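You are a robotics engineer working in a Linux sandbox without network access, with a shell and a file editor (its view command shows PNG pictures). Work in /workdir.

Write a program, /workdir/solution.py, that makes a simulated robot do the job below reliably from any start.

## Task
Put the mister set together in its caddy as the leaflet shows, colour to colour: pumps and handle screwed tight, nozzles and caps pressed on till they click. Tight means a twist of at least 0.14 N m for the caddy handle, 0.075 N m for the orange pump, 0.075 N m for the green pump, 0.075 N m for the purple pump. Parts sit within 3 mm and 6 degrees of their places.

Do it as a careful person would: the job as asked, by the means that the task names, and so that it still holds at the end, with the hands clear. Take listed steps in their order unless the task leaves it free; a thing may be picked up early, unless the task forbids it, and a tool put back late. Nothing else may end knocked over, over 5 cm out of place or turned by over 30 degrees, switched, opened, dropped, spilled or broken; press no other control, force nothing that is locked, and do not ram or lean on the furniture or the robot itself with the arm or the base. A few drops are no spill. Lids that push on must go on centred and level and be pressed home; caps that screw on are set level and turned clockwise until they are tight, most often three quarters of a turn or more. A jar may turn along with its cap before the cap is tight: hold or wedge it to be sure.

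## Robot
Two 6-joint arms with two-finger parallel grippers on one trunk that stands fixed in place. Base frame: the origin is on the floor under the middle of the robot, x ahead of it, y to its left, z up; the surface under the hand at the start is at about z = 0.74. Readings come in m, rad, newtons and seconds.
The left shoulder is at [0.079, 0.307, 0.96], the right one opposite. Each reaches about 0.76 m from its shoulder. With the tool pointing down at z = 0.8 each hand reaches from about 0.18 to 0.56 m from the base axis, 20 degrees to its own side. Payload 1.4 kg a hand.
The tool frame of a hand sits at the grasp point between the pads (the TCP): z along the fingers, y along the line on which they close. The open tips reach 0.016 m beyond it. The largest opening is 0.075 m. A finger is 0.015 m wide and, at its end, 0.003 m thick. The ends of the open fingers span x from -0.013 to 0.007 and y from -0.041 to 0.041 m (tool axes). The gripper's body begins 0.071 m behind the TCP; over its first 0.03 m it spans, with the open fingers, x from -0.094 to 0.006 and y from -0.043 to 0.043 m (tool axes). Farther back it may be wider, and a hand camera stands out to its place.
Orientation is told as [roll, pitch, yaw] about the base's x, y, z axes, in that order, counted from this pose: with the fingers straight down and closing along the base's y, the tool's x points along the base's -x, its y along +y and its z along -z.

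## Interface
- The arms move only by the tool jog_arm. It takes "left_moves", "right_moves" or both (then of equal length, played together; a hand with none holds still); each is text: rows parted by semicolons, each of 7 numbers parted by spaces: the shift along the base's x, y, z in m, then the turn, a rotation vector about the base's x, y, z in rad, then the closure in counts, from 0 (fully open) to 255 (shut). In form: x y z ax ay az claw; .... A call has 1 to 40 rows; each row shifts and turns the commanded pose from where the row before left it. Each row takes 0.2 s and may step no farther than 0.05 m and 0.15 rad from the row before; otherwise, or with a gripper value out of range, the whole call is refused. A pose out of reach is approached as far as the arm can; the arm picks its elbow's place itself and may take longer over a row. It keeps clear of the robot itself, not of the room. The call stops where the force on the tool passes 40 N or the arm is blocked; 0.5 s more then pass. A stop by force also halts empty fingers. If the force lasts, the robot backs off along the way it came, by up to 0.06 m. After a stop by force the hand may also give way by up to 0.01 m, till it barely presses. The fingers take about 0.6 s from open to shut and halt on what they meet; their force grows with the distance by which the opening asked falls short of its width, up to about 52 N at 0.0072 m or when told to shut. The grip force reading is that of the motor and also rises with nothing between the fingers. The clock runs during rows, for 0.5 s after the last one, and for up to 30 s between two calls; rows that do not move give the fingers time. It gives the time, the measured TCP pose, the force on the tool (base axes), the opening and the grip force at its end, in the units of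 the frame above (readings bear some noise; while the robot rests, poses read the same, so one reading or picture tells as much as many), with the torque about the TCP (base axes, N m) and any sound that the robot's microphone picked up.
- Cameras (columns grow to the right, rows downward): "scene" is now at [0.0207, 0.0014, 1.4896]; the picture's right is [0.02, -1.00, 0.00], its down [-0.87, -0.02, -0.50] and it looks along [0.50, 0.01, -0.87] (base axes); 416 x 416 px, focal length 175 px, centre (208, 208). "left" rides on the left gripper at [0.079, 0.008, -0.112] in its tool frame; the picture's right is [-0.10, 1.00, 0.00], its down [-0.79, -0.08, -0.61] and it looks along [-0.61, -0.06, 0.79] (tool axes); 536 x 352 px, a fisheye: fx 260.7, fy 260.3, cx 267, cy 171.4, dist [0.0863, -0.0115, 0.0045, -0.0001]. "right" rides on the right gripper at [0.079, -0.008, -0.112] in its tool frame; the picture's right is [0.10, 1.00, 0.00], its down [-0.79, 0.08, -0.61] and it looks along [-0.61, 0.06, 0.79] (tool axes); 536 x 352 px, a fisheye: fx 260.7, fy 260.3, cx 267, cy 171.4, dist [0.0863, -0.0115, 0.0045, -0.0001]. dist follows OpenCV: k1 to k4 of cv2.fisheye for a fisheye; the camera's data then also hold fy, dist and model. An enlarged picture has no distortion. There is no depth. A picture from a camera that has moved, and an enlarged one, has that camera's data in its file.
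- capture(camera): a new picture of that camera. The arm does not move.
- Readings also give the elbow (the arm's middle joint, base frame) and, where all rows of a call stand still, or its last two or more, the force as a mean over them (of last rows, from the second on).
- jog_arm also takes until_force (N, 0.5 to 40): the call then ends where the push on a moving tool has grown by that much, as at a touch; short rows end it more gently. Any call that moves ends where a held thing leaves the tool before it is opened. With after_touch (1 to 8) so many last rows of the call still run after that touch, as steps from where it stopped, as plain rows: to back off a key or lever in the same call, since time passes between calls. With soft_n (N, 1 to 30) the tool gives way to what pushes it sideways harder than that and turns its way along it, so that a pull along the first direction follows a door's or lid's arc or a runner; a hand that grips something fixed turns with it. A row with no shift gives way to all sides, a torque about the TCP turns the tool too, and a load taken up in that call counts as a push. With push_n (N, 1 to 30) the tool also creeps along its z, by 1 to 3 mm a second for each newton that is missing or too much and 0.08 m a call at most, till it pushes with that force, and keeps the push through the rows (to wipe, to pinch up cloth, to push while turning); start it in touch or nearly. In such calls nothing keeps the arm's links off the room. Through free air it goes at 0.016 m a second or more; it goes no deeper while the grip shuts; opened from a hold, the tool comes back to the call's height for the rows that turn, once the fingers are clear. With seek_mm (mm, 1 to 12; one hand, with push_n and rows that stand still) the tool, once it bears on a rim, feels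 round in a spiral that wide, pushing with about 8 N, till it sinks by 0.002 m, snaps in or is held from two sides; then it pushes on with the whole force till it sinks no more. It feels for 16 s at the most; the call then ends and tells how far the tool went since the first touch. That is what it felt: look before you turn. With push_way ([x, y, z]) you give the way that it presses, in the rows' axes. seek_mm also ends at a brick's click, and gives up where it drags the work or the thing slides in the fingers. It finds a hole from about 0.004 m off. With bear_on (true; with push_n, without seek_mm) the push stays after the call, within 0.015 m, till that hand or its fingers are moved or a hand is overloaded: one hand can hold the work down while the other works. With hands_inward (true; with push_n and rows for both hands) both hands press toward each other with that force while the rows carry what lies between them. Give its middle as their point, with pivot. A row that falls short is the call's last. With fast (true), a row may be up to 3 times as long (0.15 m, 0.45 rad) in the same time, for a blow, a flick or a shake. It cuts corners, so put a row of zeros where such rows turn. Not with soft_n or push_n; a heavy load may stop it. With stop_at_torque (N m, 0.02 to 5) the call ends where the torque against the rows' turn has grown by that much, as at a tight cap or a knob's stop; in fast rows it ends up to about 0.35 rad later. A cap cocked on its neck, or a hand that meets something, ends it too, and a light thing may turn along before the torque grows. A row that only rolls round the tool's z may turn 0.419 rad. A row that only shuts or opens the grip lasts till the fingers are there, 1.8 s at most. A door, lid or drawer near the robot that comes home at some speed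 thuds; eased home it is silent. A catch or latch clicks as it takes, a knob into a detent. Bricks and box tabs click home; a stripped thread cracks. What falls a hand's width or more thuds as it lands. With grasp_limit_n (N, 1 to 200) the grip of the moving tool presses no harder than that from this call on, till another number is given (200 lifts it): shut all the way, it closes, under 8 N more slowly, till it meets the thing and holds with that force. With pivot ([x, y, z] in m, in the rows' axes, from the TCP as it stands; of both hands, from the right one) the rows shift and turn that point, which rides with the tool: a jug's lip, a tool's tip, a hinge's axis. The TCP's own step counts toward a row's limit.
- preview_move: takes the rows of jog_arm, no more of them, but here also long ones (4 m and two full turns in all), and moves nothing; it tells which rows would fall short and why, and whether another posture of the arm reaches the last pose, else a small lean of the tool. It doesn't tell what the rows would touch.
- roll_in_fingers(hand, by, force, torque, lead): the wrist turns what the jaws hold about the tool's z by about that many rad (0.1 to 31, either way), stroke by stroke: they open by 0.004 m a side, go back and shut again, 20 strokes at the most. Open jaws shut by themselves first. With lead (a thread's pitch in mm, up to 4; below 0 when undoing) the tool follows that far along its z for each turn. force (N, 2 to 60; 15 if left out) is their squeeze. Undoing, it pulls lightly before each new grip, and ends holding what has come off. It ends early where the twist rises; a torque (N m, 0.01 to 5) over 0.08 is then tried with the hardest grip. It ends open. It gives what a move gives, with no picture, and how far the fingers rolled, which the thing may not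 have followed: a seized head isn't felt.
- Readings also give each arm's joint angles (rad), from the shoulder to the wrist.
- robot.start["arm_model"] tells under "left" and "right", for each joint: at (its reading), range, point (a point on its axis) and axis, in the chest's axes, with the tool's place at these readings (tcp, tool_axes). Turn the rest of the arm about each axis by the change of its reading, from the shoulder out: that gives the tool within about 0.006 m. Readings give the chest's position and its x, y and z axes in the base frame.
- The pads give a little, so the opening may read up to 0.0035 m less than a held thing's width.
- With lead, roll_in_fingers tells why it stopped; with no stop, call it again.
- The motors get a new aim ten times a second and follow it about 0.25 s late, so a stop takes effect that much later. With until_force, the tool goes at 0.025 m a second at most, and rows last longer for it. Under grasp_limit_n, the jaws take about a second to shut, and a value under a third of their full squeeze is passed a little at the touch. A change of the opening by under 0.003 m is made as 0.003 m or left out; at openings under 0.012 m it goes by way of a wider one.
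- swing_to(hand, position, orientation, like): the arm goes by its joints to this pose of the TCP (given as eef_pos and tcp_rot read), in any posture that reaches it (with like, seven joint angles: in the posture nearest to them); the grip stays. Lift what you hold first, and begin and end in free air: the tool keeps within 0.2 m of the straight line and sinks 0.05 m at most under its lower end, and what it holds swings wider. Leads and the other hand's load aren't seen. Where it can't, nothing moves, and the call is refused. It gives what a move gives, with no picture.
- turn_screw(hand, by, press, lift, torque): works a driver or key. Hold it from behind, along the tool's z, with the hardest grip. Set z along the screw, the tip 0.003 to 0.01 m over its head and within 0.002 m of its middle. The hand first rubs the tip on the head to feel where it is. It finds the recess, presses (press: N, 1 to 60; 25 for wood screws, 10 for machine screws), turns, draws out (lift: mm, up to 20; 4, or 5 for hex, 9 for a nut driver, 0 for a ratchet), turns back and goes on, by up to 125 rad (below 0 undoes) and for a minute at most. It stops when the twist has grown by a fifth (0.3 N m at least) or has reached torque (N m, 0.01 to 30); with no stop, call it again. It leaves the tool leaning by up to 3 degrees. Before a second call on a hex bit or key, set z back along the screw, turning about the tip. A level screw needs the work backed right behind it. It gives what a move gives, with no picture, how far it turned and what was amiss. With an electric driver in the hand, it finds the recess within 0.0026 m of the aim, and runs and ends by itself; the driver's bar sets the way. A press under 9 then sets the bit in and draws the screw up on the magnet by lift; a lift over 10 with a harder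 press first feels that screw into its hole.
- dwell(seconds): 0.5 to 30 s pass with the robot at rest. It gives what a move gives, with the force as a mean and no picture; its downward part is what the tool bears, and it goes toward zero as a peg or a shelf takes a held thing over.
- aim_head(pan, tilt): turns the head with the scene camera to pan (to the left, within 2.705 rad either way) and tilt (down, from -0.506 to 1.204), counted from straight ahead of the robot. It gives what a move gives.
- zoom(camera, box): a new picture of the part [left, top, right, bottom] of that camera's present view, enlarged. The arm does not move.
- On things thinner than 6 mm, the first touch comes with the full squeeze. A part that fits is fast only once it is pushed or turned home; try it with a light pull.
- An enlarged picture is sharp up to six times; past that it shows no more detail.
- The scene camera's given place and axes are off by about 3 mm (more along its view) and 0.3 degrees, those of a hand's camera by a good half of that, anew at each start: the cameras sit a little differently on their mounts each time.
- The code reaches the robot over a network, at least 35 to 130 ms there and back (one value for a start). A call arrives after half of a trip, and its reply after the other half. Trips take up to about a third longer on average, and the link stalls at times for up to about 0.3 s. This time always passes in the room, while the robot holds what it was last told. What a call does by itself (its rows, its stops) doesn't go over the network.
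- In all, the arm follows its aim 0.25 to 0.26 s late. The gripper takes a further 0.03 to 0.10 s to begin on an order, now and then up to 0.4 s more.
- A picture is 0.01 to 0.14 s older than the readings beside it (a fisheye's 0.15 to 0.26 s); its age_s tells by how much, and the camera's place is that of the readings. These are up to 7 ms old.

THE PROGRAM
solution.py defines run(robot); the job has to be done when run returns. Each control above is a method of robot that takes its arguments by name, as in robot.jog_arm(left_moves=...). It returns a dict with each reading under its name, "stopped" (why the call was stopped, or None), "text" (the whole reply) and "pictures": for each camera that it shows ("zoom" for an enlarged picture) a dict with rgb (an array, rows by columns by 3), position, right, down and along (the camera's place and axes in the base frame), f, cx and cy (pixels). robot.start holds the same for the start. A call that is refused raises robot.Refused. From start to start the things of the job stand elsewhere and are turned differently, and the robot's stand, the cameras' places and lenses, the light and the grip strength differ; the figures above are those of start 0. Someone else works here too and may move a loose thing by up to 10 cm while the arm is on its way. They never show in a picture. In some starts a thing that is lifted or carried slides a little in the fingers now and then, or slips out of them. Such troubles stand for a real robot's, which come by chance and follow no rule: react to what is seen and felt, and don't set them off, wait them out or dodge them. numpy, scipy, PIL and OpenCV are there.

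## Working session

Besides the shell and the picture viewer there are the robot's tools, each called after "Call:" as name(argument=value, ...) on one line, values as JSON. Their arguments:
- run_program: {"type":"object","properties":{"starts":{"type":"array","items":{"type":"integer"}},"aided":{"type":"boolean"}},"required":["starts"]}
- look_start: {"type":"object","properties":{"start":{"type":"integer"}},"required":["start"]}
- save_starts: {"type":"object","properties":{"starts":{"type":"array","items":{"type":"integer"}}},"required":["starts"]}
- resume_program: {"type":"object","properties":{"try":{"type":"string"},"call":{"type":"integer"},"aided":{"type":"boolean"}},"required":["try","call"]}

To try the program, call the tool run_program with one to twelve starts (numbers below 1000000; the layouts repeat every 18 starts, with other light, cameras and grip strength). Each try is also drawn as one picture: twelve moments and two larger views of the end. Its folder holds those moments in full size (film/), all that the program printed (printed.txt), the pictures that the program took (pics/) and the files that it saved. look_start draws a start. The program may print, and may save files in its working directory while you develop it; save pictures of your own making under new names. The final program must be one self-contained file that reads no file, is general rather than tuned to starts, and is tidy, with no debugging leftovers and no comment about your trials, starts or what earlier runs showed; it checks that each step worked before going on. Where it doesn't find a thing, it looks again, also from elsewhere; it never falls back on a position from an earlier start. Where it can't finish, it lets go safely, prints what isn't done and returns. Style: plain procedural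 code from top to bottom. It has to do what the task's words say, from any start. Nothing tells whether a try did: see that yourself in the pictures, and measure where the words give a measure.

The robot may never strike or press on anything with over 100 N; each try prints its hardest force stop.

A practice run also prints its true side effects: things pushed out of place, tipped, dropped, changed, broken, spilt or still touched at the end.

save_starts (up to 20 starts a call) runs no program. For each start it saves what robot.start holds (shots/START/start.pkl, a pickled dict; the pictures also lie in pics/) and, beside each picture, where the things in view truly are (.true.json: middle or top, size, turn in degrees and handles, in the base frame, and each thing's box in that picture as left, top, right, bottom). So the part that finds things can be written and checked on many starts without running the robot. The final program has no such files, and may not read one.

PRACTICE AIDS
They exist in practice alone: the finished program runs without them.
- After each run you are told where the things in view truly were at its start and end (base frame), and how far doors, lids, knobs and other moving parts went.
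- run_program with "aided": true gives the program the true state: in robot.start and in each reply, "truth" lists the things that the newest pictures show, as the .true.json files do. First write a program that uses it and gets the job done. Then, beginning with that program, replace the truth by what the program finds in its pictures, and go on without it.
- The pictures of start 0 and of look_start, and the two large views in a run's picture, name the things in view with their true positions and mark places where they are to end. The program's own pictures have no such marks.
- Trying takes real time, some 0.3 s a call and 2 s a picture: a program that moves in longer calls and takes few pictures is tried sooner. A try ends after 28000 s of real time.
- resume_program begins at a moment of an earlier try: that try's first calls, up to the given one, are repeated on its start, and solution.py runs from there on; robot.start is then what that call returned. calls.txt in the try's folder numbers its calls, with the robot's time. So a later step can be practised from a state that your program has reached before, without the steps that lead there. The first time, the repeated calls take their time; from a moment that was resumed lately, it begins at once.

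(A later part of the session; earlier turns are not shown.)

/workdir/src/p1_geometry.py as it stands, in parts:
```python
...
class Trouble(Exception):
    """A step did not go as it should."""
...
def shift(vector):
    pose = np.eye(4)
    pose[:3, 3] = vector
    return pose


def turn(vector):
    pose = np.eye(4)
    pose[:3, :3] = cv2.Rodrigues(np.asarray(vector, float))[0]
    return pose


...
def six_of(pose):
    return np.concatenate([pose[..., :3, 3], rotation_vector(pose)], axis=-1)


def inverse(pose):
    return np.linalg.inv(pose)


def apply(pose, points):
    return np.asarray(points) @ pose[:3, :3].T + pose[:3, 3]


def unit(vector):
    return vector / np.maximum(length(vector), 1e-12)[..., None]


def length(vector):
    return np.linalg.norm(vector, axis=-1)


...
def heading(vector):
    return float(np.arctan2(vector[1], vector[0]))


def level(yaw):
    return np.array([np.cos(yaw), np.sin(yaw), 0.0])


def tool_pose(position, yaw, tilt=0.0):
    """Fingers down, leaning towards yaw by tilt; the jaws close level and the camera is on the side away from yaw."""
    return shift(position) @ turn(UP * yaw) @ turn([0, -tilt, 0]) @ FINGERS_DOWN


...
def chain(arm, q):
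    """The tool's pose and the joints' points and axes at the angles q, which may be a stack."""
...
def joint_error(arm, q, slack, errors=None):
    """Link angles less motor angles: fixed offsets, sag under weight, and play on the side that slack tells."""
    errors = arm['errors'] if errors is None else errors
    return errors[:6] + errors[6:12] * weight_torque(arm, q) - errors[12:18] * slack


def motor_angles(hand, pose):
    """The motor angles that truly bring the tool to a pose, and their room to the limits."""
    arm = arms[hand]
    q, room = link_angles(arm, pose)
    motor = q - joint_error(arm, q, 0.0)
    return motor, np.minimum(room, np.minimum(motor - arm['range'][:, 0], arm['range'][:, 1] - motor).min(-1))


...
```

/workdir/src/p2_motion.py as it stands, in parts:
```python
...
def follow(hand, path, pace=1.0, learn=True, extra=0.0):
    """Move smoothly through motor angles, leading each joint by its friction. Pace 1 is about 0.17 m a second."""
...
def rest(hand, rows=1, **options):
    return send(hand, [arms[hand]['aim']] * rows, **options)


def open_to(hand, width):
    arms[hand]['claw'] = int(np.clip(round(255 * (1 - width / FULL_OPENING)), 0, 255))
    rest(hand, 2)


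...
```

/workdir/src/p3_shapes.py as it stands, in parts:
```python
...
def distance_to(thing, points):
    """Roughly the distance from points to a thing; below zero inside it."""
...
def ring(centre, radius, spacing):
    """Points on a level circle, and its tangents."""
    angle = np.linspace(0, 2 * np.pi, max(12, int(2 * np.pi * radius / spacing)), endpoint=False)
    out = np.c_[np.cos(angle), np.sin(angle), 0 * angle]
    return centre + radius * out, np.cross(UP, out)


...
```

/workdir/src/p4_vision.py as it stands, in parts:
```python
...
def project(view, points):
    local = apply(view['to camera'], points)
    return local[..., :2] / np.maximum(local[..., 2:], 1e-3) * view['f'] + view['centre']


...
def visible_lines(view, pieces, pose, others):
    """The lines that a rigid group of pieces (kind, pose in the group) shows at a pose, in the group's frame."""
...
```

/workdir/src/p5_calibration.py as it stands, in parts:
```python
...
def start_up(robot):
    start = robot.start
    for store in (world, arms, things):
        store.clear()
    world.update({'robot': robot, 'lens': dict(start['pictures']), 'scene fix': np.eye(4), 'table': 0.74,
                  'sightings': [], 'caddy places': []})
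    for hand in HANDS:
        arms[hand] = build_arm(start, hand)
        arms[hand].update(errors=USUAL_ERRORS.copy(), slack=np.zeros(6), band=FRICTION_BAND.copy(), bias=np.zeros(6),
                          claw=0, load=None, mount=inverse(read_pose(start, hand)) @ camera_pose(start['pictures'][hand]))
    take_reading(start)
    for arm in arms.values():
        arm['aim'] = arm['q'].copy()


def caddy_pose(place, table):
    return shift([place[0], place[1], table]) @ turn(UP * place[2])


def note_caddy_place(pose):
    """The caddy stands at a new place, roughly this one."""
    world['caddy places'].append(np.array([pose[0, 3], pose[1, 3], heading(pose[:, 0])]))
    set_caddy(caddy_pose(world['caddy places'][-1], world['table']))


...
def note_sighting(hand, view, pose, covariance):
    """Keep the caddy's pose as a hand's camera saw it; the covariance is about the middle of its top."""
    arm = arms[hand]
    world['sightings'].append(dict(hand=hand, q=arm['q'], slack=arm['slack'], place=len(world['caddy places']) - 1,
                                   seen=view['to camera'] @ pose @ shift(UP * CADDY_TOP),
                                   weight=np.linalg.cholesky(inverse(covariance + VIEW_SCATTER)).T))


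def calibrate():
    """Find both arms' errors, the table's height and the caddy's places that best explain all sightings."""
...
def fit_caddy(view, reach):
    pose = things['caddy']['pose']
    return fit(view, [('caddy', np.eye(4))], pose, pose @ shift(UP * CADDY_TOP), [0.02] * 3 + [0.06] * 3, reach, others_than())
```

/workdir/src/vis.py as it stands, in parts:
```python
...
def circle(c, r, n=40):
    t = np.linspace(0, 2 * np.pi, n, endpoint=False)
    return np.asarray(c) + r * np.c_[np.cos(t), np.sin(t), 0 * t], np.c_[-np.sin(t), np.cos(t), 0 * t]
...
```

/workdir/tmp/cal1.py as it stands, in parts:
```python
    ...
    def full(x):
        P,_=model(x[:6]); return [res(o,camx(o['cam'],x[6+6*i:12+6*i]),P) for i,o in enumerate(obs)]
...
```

```bash
cd /workdir; cat > src/p6_planning.py <<'EOF'
# ---------------------------------------------------------------- keeping clear of things

def hand_balls(width):
    """The gripper and its camera as balls (x, y, z, radius) in the tool's frame."""
    balls = []
    for height in np.array([-14.5, -10, -5, 1, 8, 16, 25, 35, 46, 57]) * MM:
        back, front, thick = (np.interp(height, FINGER[:, 0], FINGER[:, i]) for i in (1, 2, 3))
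        for x in np.linspace(back + thick / 2, front - thick / 2, int((front - back) / max(thick, 5 * MM)) + 2):
            balls += [(x, side * (width + thick) / 2, -height, thick / 2) for side in (-1, 1)]
    balls += [(x, y, -0.079, 0.015) for x in np.linspace(-0.082, -0.006, 5) for y in np.linspace(-0.032, 0.032, 4)]
    balls += [(-0.045, 0, -height, 0.032) for height in (0.11, 0.135, 0.16, 0.185)]
    balls += [(x, 0.1 * x * side, -0.124, 0.007) for x in np.linspace(0, 0.065, 6) for side in (-1, 1)]
    balls += [(0.085, side * 0.008, -0.122, 0.017) for side in (-1, 1)]
    return np.array(balls)


def load_balls(kind, hold):
    """A held part as small balls in the tool's frame."""
    if kind in BLOCKS:
        points = np.array(list(itertools.product(np.linspace(-1, 1, 9), np.linspace(-1, 1, 9), (0, 1)))) * BLOCKS[kind]
    else:
        profile = SHAPES[kind]['profile']
        marks = np.vstack([np.linspace(a, b, int(length(b - a) / 0.008) + 2) for a, b in zip(profile, profile[1:])])
        points = np.vstack([ring(UP * z, r, 1.0)[0][::1 if r > 0.005 else 3] for z, r in marks])
    return np.c_[apply(hold, points), np.zeros(len(points))]


def clearance(hand, q, balls, skip=(), table=True):
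    """For each set of motor angles, the least gap from the arm and the given balls to the table and the things."""
    arm = arms[hand]
    q = np.atleast_2d(q)
    tools, joints, axes = chain(arm, q + joint_error(arm, q, 0.0))
    outward = unit(joints[:, 4] - joints[:, 5] - ((joints[:, 4] - joints[:, 5]) * axes[:, 5]).sum(1)[:, None] * axes[:, 5])
    links = [joints[:, 4] + 0.028 * outward] + [joints[:, 3] + s * (joints[:, 2] - joints[:, 3]) for s in (0, 0.2, 0.4, 0.6)]
    centres = np.concatenate([balls[:, :3] @ tools[:, :3, :3].transpose(0, 2, 1) + tools[:, None, :3, 3], np.stack(links, 1)], 1)
    radii = np.broadcast_to(np.r_[balls[:, 3], np.full(len(links), 0.042)], centres.shape[:2])
    gaps = np.minimum(centres[..., 2] - radii - world['table'], 0.06) if table else np.full(radii.shape, 0.06)
    for name, thing in things.items():
        if name not in skip and name != arm['load']:
            near = length(centres - middle_of(thing)) - radii < extent_of(thing) + 0.06
            gaps[near] = np.minimum(gaps[near], distance_to(thing, centres[near]) - radii[near])
    return gaps.min(1)


def middle_of(thing):
    height = BLOCKS[thing['kind']][2] if thing['kind'] in BLOCKS else SHAPES[thing['kind']]['height']
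    return apply(thing['pose'], UP * height / 2)


def extent_of(thing):
    if thing['kind'] in BLOCKS:
        return length(BLOCKS[thing['kind']] * [1, 1, 0.5])
    return np.hypot(SHAPES[thing['kind']]['height'] / 2, SHAPES[thing['kind']]['radius'])


def balls_now(hand):
    arm = arms[hand]
    balls = hand_balls(arm['width'])
    return np.vstack([balls, load_balls(things[arm['load']]['kind'], arm['hold'])]) if arm['load'] else balls


def raised(hand, q, angle):
    """The angles with the shoulder drawn back, which lifts the hand anywhere in the arm's reach."""
    limits = arms[hand]['range']
    return np.clip(q + angle * np.array([0, -1, 0, 1, 0, 0]), np.minimum(limits[:, 0] + 0.05, q), np.maximum(limits[:, 1] - 0.05, q))


def travel(hand, goal, margin=0.025, pace=1.0):
    """Go to motor angles by the lowest of some arched ways that keeps a margin from everything."""
    start, balls = arms[hand]['q'], balls_now(hand)
    ends = clearance(hand, [start, goal], balls)
    best = (-np.inf, None)
    for lifts in sorted(itertools.product((0, 0.08, 0.18, 0.3, 0.45, 0.65), repeat=2), key=sum):
        corners = [start, raised(hand, start, lifts[0]), raised(hand, goal, lifts[1]), goal]
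        path = np.vstack([np.linspace(a, b, int(np.abs(b - a).max() / 0.05) + 2) for a, b in zip(corners, corners[1:])])
        tips = chain(arms[hand], path)[0][:, :3, 3]
        wanted = np.minimum(margin, np.minimum(ends[0] + 0.15 * length(tips - tips[0]), ends[1] + 0.15 * length(tips - tips[-1])))
        spare = (clearance(hand, path, balls) - wanted).min()
        if spare > best[0]:
            best = (spare, corners[1:])
        if spare > -0.002:
            break
    if best[0] < -0.6 * margin:
        raise Trouble('no clear way for the %s arm' % hand)
    return follow(hand, best[1], pace)


def park(hand):
    """Fold an arm out to its side, clear of the other arm and of the scene camera's view."""
    side = 1 if hand == 'left' else -1
    goal = motor_angles(hand, tool_pose([0.08, side * 0.53, world['table'] + 0.3], side * 1.45))[0]
    if np.abs(goal - arms[hand]['q']).max() > 0.1:
        travel(hand, goal, 0.04)


def take_turn(hand):
    park(HANDS[1 - HANDS.index(hand)])


def viewpoint(hand, point, yaw, tilt, distance, lean=0.0):
    """The tool pose whose camera sees a point at a distance, just clear of the fingertips."""
    pose = turn(level(yaw) * lean) @ tool_pose([0, 0, 0], yaw, tilt)
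    camera = pose @ arms[hand]['mount']
    return shift(point - apply(camera, unit(np.array([0, -0.33, 1])) * distance)) @ pose


def azimuth_from(hand, point):
    return heading(point - arms[hand]['point'][0])


def sight_caddy(hand, count, reach):
    """Look at the caddy from postures that differ as much as they can, and calibrate on what is seen."""
    take_turn(hand)
    open_to(hand, FULL_OPENING)
    top = apply(things['caddy']['pose'], UP * CADDY_TOP)
    poses = np.array([viewpoint(hand, top, azimuth_from(hand, top) + yaw, tilt, distance, lean) for yaw, tilt, distance, lean in
                      itertools.product(np.linspace(-1.5, 1.5, 7), (-0.25, 0, 0.25, 0.5), (0.24, 0.3), (-0.4, 0, 0.4))])
    options, room = motor_angles(hand, poses)
    options = options[room > 0.1]
    options = options[clearance(hand, options, hand_balls(FULL_OPENING)) > 0.045]
    taken = [s['q'] for s in world['sightings'] if s['hand'] == hand] or [arms[hand]['q'] + [0, 0, 1, 1, 0, 0]]
    good = 0
    for _ in range(2 * count):
        if good == count or not len(options):
            break
        novelty = length((options[:, None] - np.array(taken)) * [1, 1, 1, 1, 1.5, 0.5]).min(1)
        taken.append(options[np.argmax(novelty)])
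        travel(hand, taken[-1], 0.045)
        rest(hand)
        view = look(hand, top, 0.11 + reach)
        pose, share, covariance = fit_caddy(view, reach)
        if share > 0.6:
            note_sighting(hand, view, pose, covariance)
            calibrate()
            good, reach = good + 1, max(reach * 0.6, 0.006)
    if good < min(count, 3):
        raise Trouble('the %s camera does not find the caddy' % hand)


EOF
cat > src/devhook.py <<'EOF'

# ================= dev hooks (never in the final file)
import pickle as _pickle, time as _time, os as _os, traceback as _tb
np.set_printoptions(linewidth=200, suppress=True, precision=2)
_DEV = dict(calls=0, views=0, fits=0, log=open('dev.txt', 'w', buffering=1), reuse=None)
def say(*a):
    print('[%d %.0fs]' % (_DEV['calls'], world.get('reading', {}).get('t', 0)), *a, file=_DEV['log'])
class _Counting:
    def __init__(s, robot): s.r = robot; s.start = robot.start; s.Refused = robot.Refused
    def __getattr__(s, name):
        def call(**k):
            _DEV['calls'] += 1
            r = getattr(s.r, name)(**k)
            extra = [l for l in r.get('text', '').split('\n') if l and not l.startswith(('left', 'right', 'chest', 'head', 't:')) and 'times; it has' not in l]
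            if extra: say('  ROBOT', name, extra)
            if 'truth' in r: _DEV.setdefault('truth', {}).update({t['name']: t for t in r['truth']})
            return r
        return call
_look0, _fit0 = look, fit
def look(camera, point, radius):
    view = _look0(camera, point, radius); _DEV['views'] += 1; view['n'] = _DEV['views']
    _os.makedirs('v', exist_ok=True)
    _pickle.dump(dict(view={k: v for k, v in view.items() if k != 'shades'}, arms=arms, things=things, table=world['table']), open('v/%03d.pkl' % view['n'], 'wb'))
    return view
def fit(view, pieces, pose, frame, spread, reach, others=()):
    out = _fit0(view, pieces, pose, frame, spread, reach, others)
    im = view.setdefault('draw', np.clip(view['rgb'][..., ::-1] * 1.15, 0, 255).astype(np.uint8))
    P, T = visible_lines(view, pieces, out[0], others)
    if len(P):
        for u in project(view, apply(out[0], P)): cv2.circle(im, (int(round(u[0])), int(round(u[1]))), 1, (0, 255, 255) if out[1] > .6 else (0, 0, 255), -1)
    cv2.imwrite('v/%03d.jpg' % view['n'], im)
    d = six_of(inverse(frame) @ out[0] @ inverse(pose) @ frame)
    say('  fit v%d' % view['n'], view['camera'], [p[0] for p in pieces], 'share %.2f n %d' % (out[1], len(P)), 'd', d[:3] * 1000, np.degrees(d[3:]), 'sd', np.sqrt(np.diag(out[2]))[:3] * 1000)
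    return out
def checkpoint(name):
    _pickle.dump(dict(world={k: v for k, v in world.items() if k != 'robot'}, arms=arms, things=things, calls=_DEV['calls'], views=_DEV['views'], truth=_DEV.get('truth', {})), open('cp_%s.pkl' % name, 'wb'))
    say('CHECKPOINT', name, 'call', _DEV['calls'])
def restore(robot, path):
    d = _pickle.load(open('/workdir/runs/' + path, 'rb'))
    for store, key in ((world, 'world'), (arms, 'arms'), (things, 'things')): store.clear(); store.update(d[key])
    world['robot'] = robot; _DEV['calls'] = d['calls']; _DEV['views'] = d['views']; _DEV['truth'] = d['truth']
def things_from_truth():
    for n, t in _DEV['truth'].items():
        if 'size' not in t: continue
        c = np.array(t['centre']); w = n.split()
        if n == 'bamboo caddy': things['caddy'] = dict(kind='caddy', colour=None, state='loose', pose=caddy_pose([c[0], c[1], np.radians(t['yaw'] + 180)], .74))
        elif n == 'pump holder': things['rack'] = dict(kind='rack', colour=None, state='loose', pose=caddy_pose([c[0], c[1], np.radians(t['yaw'])], .74))
        elif w[-1] in SHAPES:
            k = w[-1]; name = n if w[0] in COLOURS else k
            things[name] = dict(kind=k, colour=w[0] if w[0] in COLOURS else None, state='loose', pose=shift(c - UP * SHAPES[k]['height'] / 2))
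def run(robot):
    t0 = _time.process_time()
    try:
        experiment(_Counting(robot))
    except Exception:
        say(_tb.format_exc()); print(_tb.format_exc()[-600:])
    say('END cpu %.0f' % (_time.process_time() - t0))
    checkpoint('end')
EOF
cat > tools/build.py <<'EOF'
import sys, glob
src = ''.join(open(f).read() for f in sorted(glob.glob('/workdir/src/p[0-9]*.py')))
if len(sys.argv) > 1:
    src += ('_final_run = run\n' if '\ndef run(' in src else '') + open('/workdir/src/devhook.py').read() + '\n' + ''.join(open(f).read() for f in sys.argv[1:])
src = src.rstrip() + '\n'
compile(src, 'solution.py', 'exec')
open('/workdir/solution.py', 'w').write(src)
EOF
cat > exp/e1.py <<'EOF'
def experiment(robot):
    start_up(robot)
    _DEV['truth'] = {t['name']: t for t in robot.start['truth']}
    for h in HANDS: park(h)
    robot.capture(camera='scene')
    look('scene', np.array([.5, -.2, .75]), .25)
    things_from_truth(); say(list(things))
    note_caddy_place(things['caddy']['pose'])
    for h in HANDS:
        sight_caddy(h, 8, 0.035)
        say(h, (arms[h]['errors'] * 1000).reshape(4, 6), world['table'] * 1000, world['caddy places'][-1] * 1000, arms[h]['band'] * 1000, arms[h]['bias'] * 1000)
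    park('right')
    checkpoint('cal')
EOF
python3 tools/build.py exp/e1.py
```

```text
(no output)
```

Call:
run_program(starts=[10], aided=true)

```text
start 10: the program ran to its end; ended at 97 s after 66 calls; force stops 0; side effects: none; picture: runs/007_start10/film.png
truly, at the start (base frame, m): bamboo caddy middle [0.365, 0.088, 0.76], turned -10.0 degrees; orange bottle middle [0.363, 0.342, 0.782], turned 91.0 degrees; green bottle middle [0.617, 0.442, 0.782], turned 103.0 degrees; purple bottle middle [0.471, 0.243, 0.782], turned 89.0 degrees; refill funnel middle [0.54, -0.201, 0.813], turned -164.0 degrees; caddy handle middle [0.445, 0.435, 0.812], turned -143.0 degrees; orange nozzle middle [0.366, -0.101, 0.747], turned 45.0 degrees; orange cap middle [0.375, 0.229, 0.754], turned -110.0 degrees; green pump middle [0.609, -0.166, 0.753], turned -94.0 degrees; green nozzle middle [0.417, -0.212, 0.747], turned -128.0 degrees; green cap middle [0.584, 0.079, 0.754], turned 42.0 degrees; purple pump middle [0.576, -0.084, 0.752], turned 38.0 degrees; purple nozzle middle [0.289, -0.281, 0.747], turned 38.0 degrees; purple cap middle [0.57, 0.287, 0.754], turned 40.0 degrees; pump holder middle [0.533, -0.176, 0.775], turned -74.0 degrees; soap box middle [0.415, 0.585, 0.748], turned -84.0 degrees
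truly, at the end (base frame, m): bamboo caddy middle [0.365, 0.088, 0.76], turned -10.0 degrees; orange bottle middle [0.363, 0.342, 0.782], turned 91.0 degrees; green bottle middle [0.617, 0.442, 0.782], turned 103.0 degrees; purple bottle middle [0.471, 0.243, 0.782], turned 89.0 degrees; refill funnel middle [0.54, -0.201, 0.813], turned -164.0 degrees; caddy handle middle [0.445, 0.435, 0.812], turned -143.0 degrees; orange nozzle middle [0.366, -0.101, 0.747], turned 45.0 degrees; orange cap middle [0.375, 0.229, 0.754], turned -110.0 degrees; green pump middle [0.609, -0.166, 0.753], turned -94.0 degrees; green nozzle middle [0.417, -0.212, 0.747], turned -128.0 degrees; green cap middle [0.584, 0.079, 0.754], turned 42.0 degrees; purple pump middle [0.576, -0.084, 0.752], turned 38.0 degrees; purple nozzle middle [0.289, -0.281, 0.747], turned 38.0 degrees; pump holder middle [0.533, -0.176, 0.775], turned -74.0 degrees; soap box middle [0.415, 0.585, 0.748], turned -84.0 degrees; long blue tile middle [0.471, -0.692, 0.744], turned -94.0 degrees
truly, parts that move: pink mailer right front ear turns from 90 (shut) to 0 (open) degrees: -0 at the start, -0 to -0 on the way, -0 at the end
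a)
  File "solution.py", line 253, in send
    reading = take_reading(world['robot'].jog_arm(**{hand + '_moves': ';'.join(rows[first:first + 40])}, **options))
                           ~~~~~~~~~~~~~~~~~~~~~~^^^^^^^^^^^^^^^^^^^^^^^^^^^^^^^^^^^^^^^^^^^^^^^^^^^^^^^^^^^^^^^^^^
  File "solution.py", line 839, in call
    r = getattr(s.r, name)(**k)
           ~~~~~~~~~~~~^^
Refused: row 1 steps farther than a row can; nothing moved
```

```bash
cd /workdir; d=$(ls -d runs/*|tail -1); sed 's/  */ /g' $d/dev.txt; tail -1 $d/calls.txt
```

```text
[3 7s] ROBOT capture ['taken']
[4 7s] ['caddy', 'orange bottle', 'green bottle', 'purple bottle', 'funnel', 'handle', 'orange nozzle', 'orange cap', 'green pump', 'green nozzle', 'green cap', 'purple pump', 'purple nozzle', 'purple cap', 'rack']
[9 15s] fit v2 left ['caddy'] share 0.72 n 223 d [1.8 8.87 7.29] [-0.64 0.7 -1.43] sd [0.32 0.23 0.33]
[12 22s] fit v3 left ['caddy'] share 0.70 n 240 d [-3.48 -8.36 -7.34] [ 0.17 1.53 -0.29] sd [0.19 0.45 0.35]
[15 26s] fit v4 left ['caddy'] share 0.70 n 246 d [ 0.58 -0.34 -1.88] [-0.19 -0.03 -0.01] sd [0.18 0.4 0.34]
[18 30s] fit v5 left ['caddy'] share 0.77 n 252 d [-1.31 0.32 2.17] [ 0.38 -0.56 -0.21] sd [0.1 0.13 0.35]
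[21 37s] fit v6 left ['caddy'] share 0.78 n 241 d [0.6 0.16 0.06] [ 0.66 -0.14 -0.03] sd [0.12 0.12 0.32]
[24 44s] fit v7 left ['caddy'] share 0.78 n 262 d [-0.73 0.72 0.15] [ 0.12 -0.42 0.08] sd [0.13 0.13 0.44]
[27 52s] fit v8 left ['caddy'] share 0.70 n 243 d [-0.16 -0.27 -1.07] [ 0.34 -0.02 -0.03] sd [0.21 0.12 0.39]
[30 55s] fit v9 left ['caddy'] share 0.81 n 280 d [0.18 0.13 0.19] [ 0.48 -0.76 0.01] sd [0.21 0.37 0.45]
[30 55s] left [[ 0.14 -7.91 7.1 17.6 -22.62 29.64]
 [ 0. 0.33 0.68 5.13 2.52 -0. ]
 [ 3.15 0.08 -0.12 0.1 0.33 0.73]
 [ -0.06 0.14 1.87 -1.77 -0.24 -0.53]] 743.7131987614896 [ 356.07 82.45 2959.17] [ 8.75 6.73 11.08 4.84 8.74 15. ] [-23.83 28.49 -23.95 -13.54 -1.24 -45. ]
[35 66s] fit v10 right ['caddy'] share 0.00 n 0 d [ 0. -0. 0.] [0. 0. 0.] sd [20. 20. 20.]
[39 69s] fit v11 right ['caddy'] share 0.00 n 0 d [ 0. -0. 0.] [0. 0. 0.] sd [20. 20. 20.]
[42 71s] fit v12 right ['caddy'] share 0.00 n 0 d [ 0. -0. 0.] [0. 0. 0.] sd [20. 20. 20.]
[45 72s] fit v13 right ['caddy'] share 0.00 n 0 d [ 0. -0. 0.] [0. 0. 0.] sd [20. 20. 20.]
[49 78s] fit v14 right ['caddy'] share 0.73 n 128 d [-4.31 -7.14 -7.57] [-0.42 -3.25 0.32] sd [0.28 1.07 0.94]
[52 84s] fit v15 right ['caddy'] share 0.00 n 0 d [ 0. -0. 0.] [0. 0. 0.] sd [20. 20. 20.]
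[55 85s] fit v16 right ['caddy'] share 0.00 n 0 d [ 0. -0. 0.] [0. 0. 0.] sd [20. 20. 20.]
[58 87s] fit v17 right ['caddy'] share 0.00 n 0 d [ 0. -0. 0.] [0. 0. 0.] sd [20. 20. 20.]
[62 92s] fit v18 right ['caddy'] share 0.77 n 66 d [ 3.06 2.59 -0.43] [ 0.22 -0.33 0.16] sd [0.21 0.47 0.91]
[65 97s] fit v19 right ['caddy'] share 0.00 n 3 d [ 0. -0. 0.] [0. 0. 0.] sd [20. 20. 20.]
[66 97s] Traceback (most recent call last):
 File "solution.py", line 880, in run
 experiment(_Counting(robot))
 ~~~~~~~~~~^^^^^^^^^^^^^^^^^^
 File "solution.py", line 895, in experiment
 sight_caddy(h, 8, 0.035)
 ~~~~~~~~~~~^^^^^^^^^^^^^
 File "solution.py", line 815, in sight_caddy
 travel(hand, taken[-1], 0.045)
 ~~~~~~^^^^^^^^^^^^^^^^^^^^^^^^
 File "solution.py", line 772, in travel
 return follow(hand, best[1], pace)
 File "solution.py", line 276, in follow
 reading = send(hand, points + arm['band'] * way - arm['bias'] + extra)
 File "solution.py", line 253, in send
 reading = take_reading(world['robot'].jog_arm(**{hand + '_moves': ';'.join(rows[first:first + 40])}, **options))
 ~~~~~~~~~~~~~~~~~~~~~~^^^^^^^^^^^^^^^^^^^^^^^^^^^^^^^^^^^^^^^^^^^^^^^^^^^^^^^^^^^^^^^^^^
 File "solution.py", line 839, in call
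 r = getattr(s.r, name)(**k)
 ~~~~~~~~~~~~^^
Refused: row 1 steps farther than a row can; nothing moved

[66 97s] END cpu 3
[66 97s] CHECKPOINT end call 66
65 97.0 s zoom
```

```bash
cd /workdir && ls -la . src tools exp runs && wc -l src/*.py
```

```text
.:
total 88
drwxr-xr-x 10 agent agent  4096 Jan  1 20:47 .
drwxr-xr-x 22 root  root   4096 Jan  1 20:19 ..
drwxr-xr-x  2 agent agent  4096 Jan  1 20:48 exp
drwxr-xr-x  2 agent agent  4096 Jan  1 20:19 pics
drwxr-xr-x  8 agent agent  4096 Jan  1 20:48 runs
drwxr-xr-x 20 agent agent  4096 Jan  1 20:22 shots
-rw-r--r--  1 agent agent 43065 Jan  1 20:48 solution.py
drwxr-xr-x  3 agent agent  4096 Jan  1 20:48 src
drwxr-xr-x  3 agent agent  4096 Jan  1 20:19 start0
drwxr-xr-x  2 agent agent  4096 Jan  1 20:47 tmp
drwxr-xr-x  2 agent agent  4096 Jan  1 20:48 tools

exp:
total 12
drwxr-xr-x  2 agent agent 4096 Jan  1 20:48 .
drwxr-xr-x 10 agent agent 4096 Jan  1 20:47 ..
-rw-r--r--  1 agent agent  563 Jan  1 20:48 e1.py

runs:
total 32
drwxr-xr-x  8 agent agent 4096 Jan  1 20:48 .
drwxr-xr-x 10 agent agent 4096 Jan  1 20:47 ..
drwxr-xr-x  4 agent agent 4096 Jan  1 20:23 002_start0
drwxr-xr-x  4 agent agent 4096 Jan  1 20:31 003_start0
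drwxr-xr-x  4 agent agent 4096 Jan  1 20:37 004_start0
drwxr-xr-x  4 agent agent 4096 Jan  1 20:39 005_start0
drwxr-xr-x  4 agent agent 4096 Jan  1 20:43 006_start0
drwxr-xr-x  5 agent agent 4096 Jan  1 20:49 007_start10

src:
total 76
drwxr-xr-x  3 agent agent 4096 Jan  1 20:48 .
drwxr-xr-x 10 agent agent 4096 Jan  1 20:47 ..
drwxr-xr-x  2 agent agent 4096 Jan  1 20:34 __pycache__
-rw-r--r--  1 agent agent 3602 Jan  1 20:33 dev.py
-rw-r--r--  1 agent agent 3648 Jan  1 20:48 devhook.py
-rw-r--r--  1 agent agent 1839 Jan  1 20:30 kin.py
-rw-r--r--  1 agent agent 7635 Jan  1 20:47 p1_geometry.py
-rw-r--r--  1 agent agent 6357 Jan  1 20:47 p2_motion.py
-rw-r--r--  1 agent agent 5697 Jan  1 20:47 p3_shapes.py
-rw-r--r--  1 agent agent 7842 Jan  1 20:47 p4_vision.py
-rw-r--r--  1 agent agent 4358 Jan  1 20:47 p5_calibration.py
-rw-r--r--  1 agent agent 6964 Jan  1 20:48 p6_planning.py
-rw-r--r--  1 agent agent 1719 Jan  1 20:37 vis.py

tools:
total 20
drwxr-xr-x  2 agent agent 4096 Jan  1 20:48 .
drwxr-xr-x 10 agent agent 4096 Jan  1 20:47 ..
-rw-r--r--  1 agent agent  391 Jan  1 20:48 build.py
-rw-r--r--  1 agent agent  837 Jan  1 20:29 lay.py
-rw-r--r--  1 agent agent  834 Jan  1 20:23 mont.py
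   72 src/dev.py
   58 src/devhook.py
   41 src/kin.py
  208 src/p1_geometry.py
  134 src/p2_motion.py
  100 src/p3_shapes.py
  156 src/p4_vision.py
   89 src/p5_calibration.py
  139 src/p6_planning.py
   33 src/vis.py
 1030 total
```

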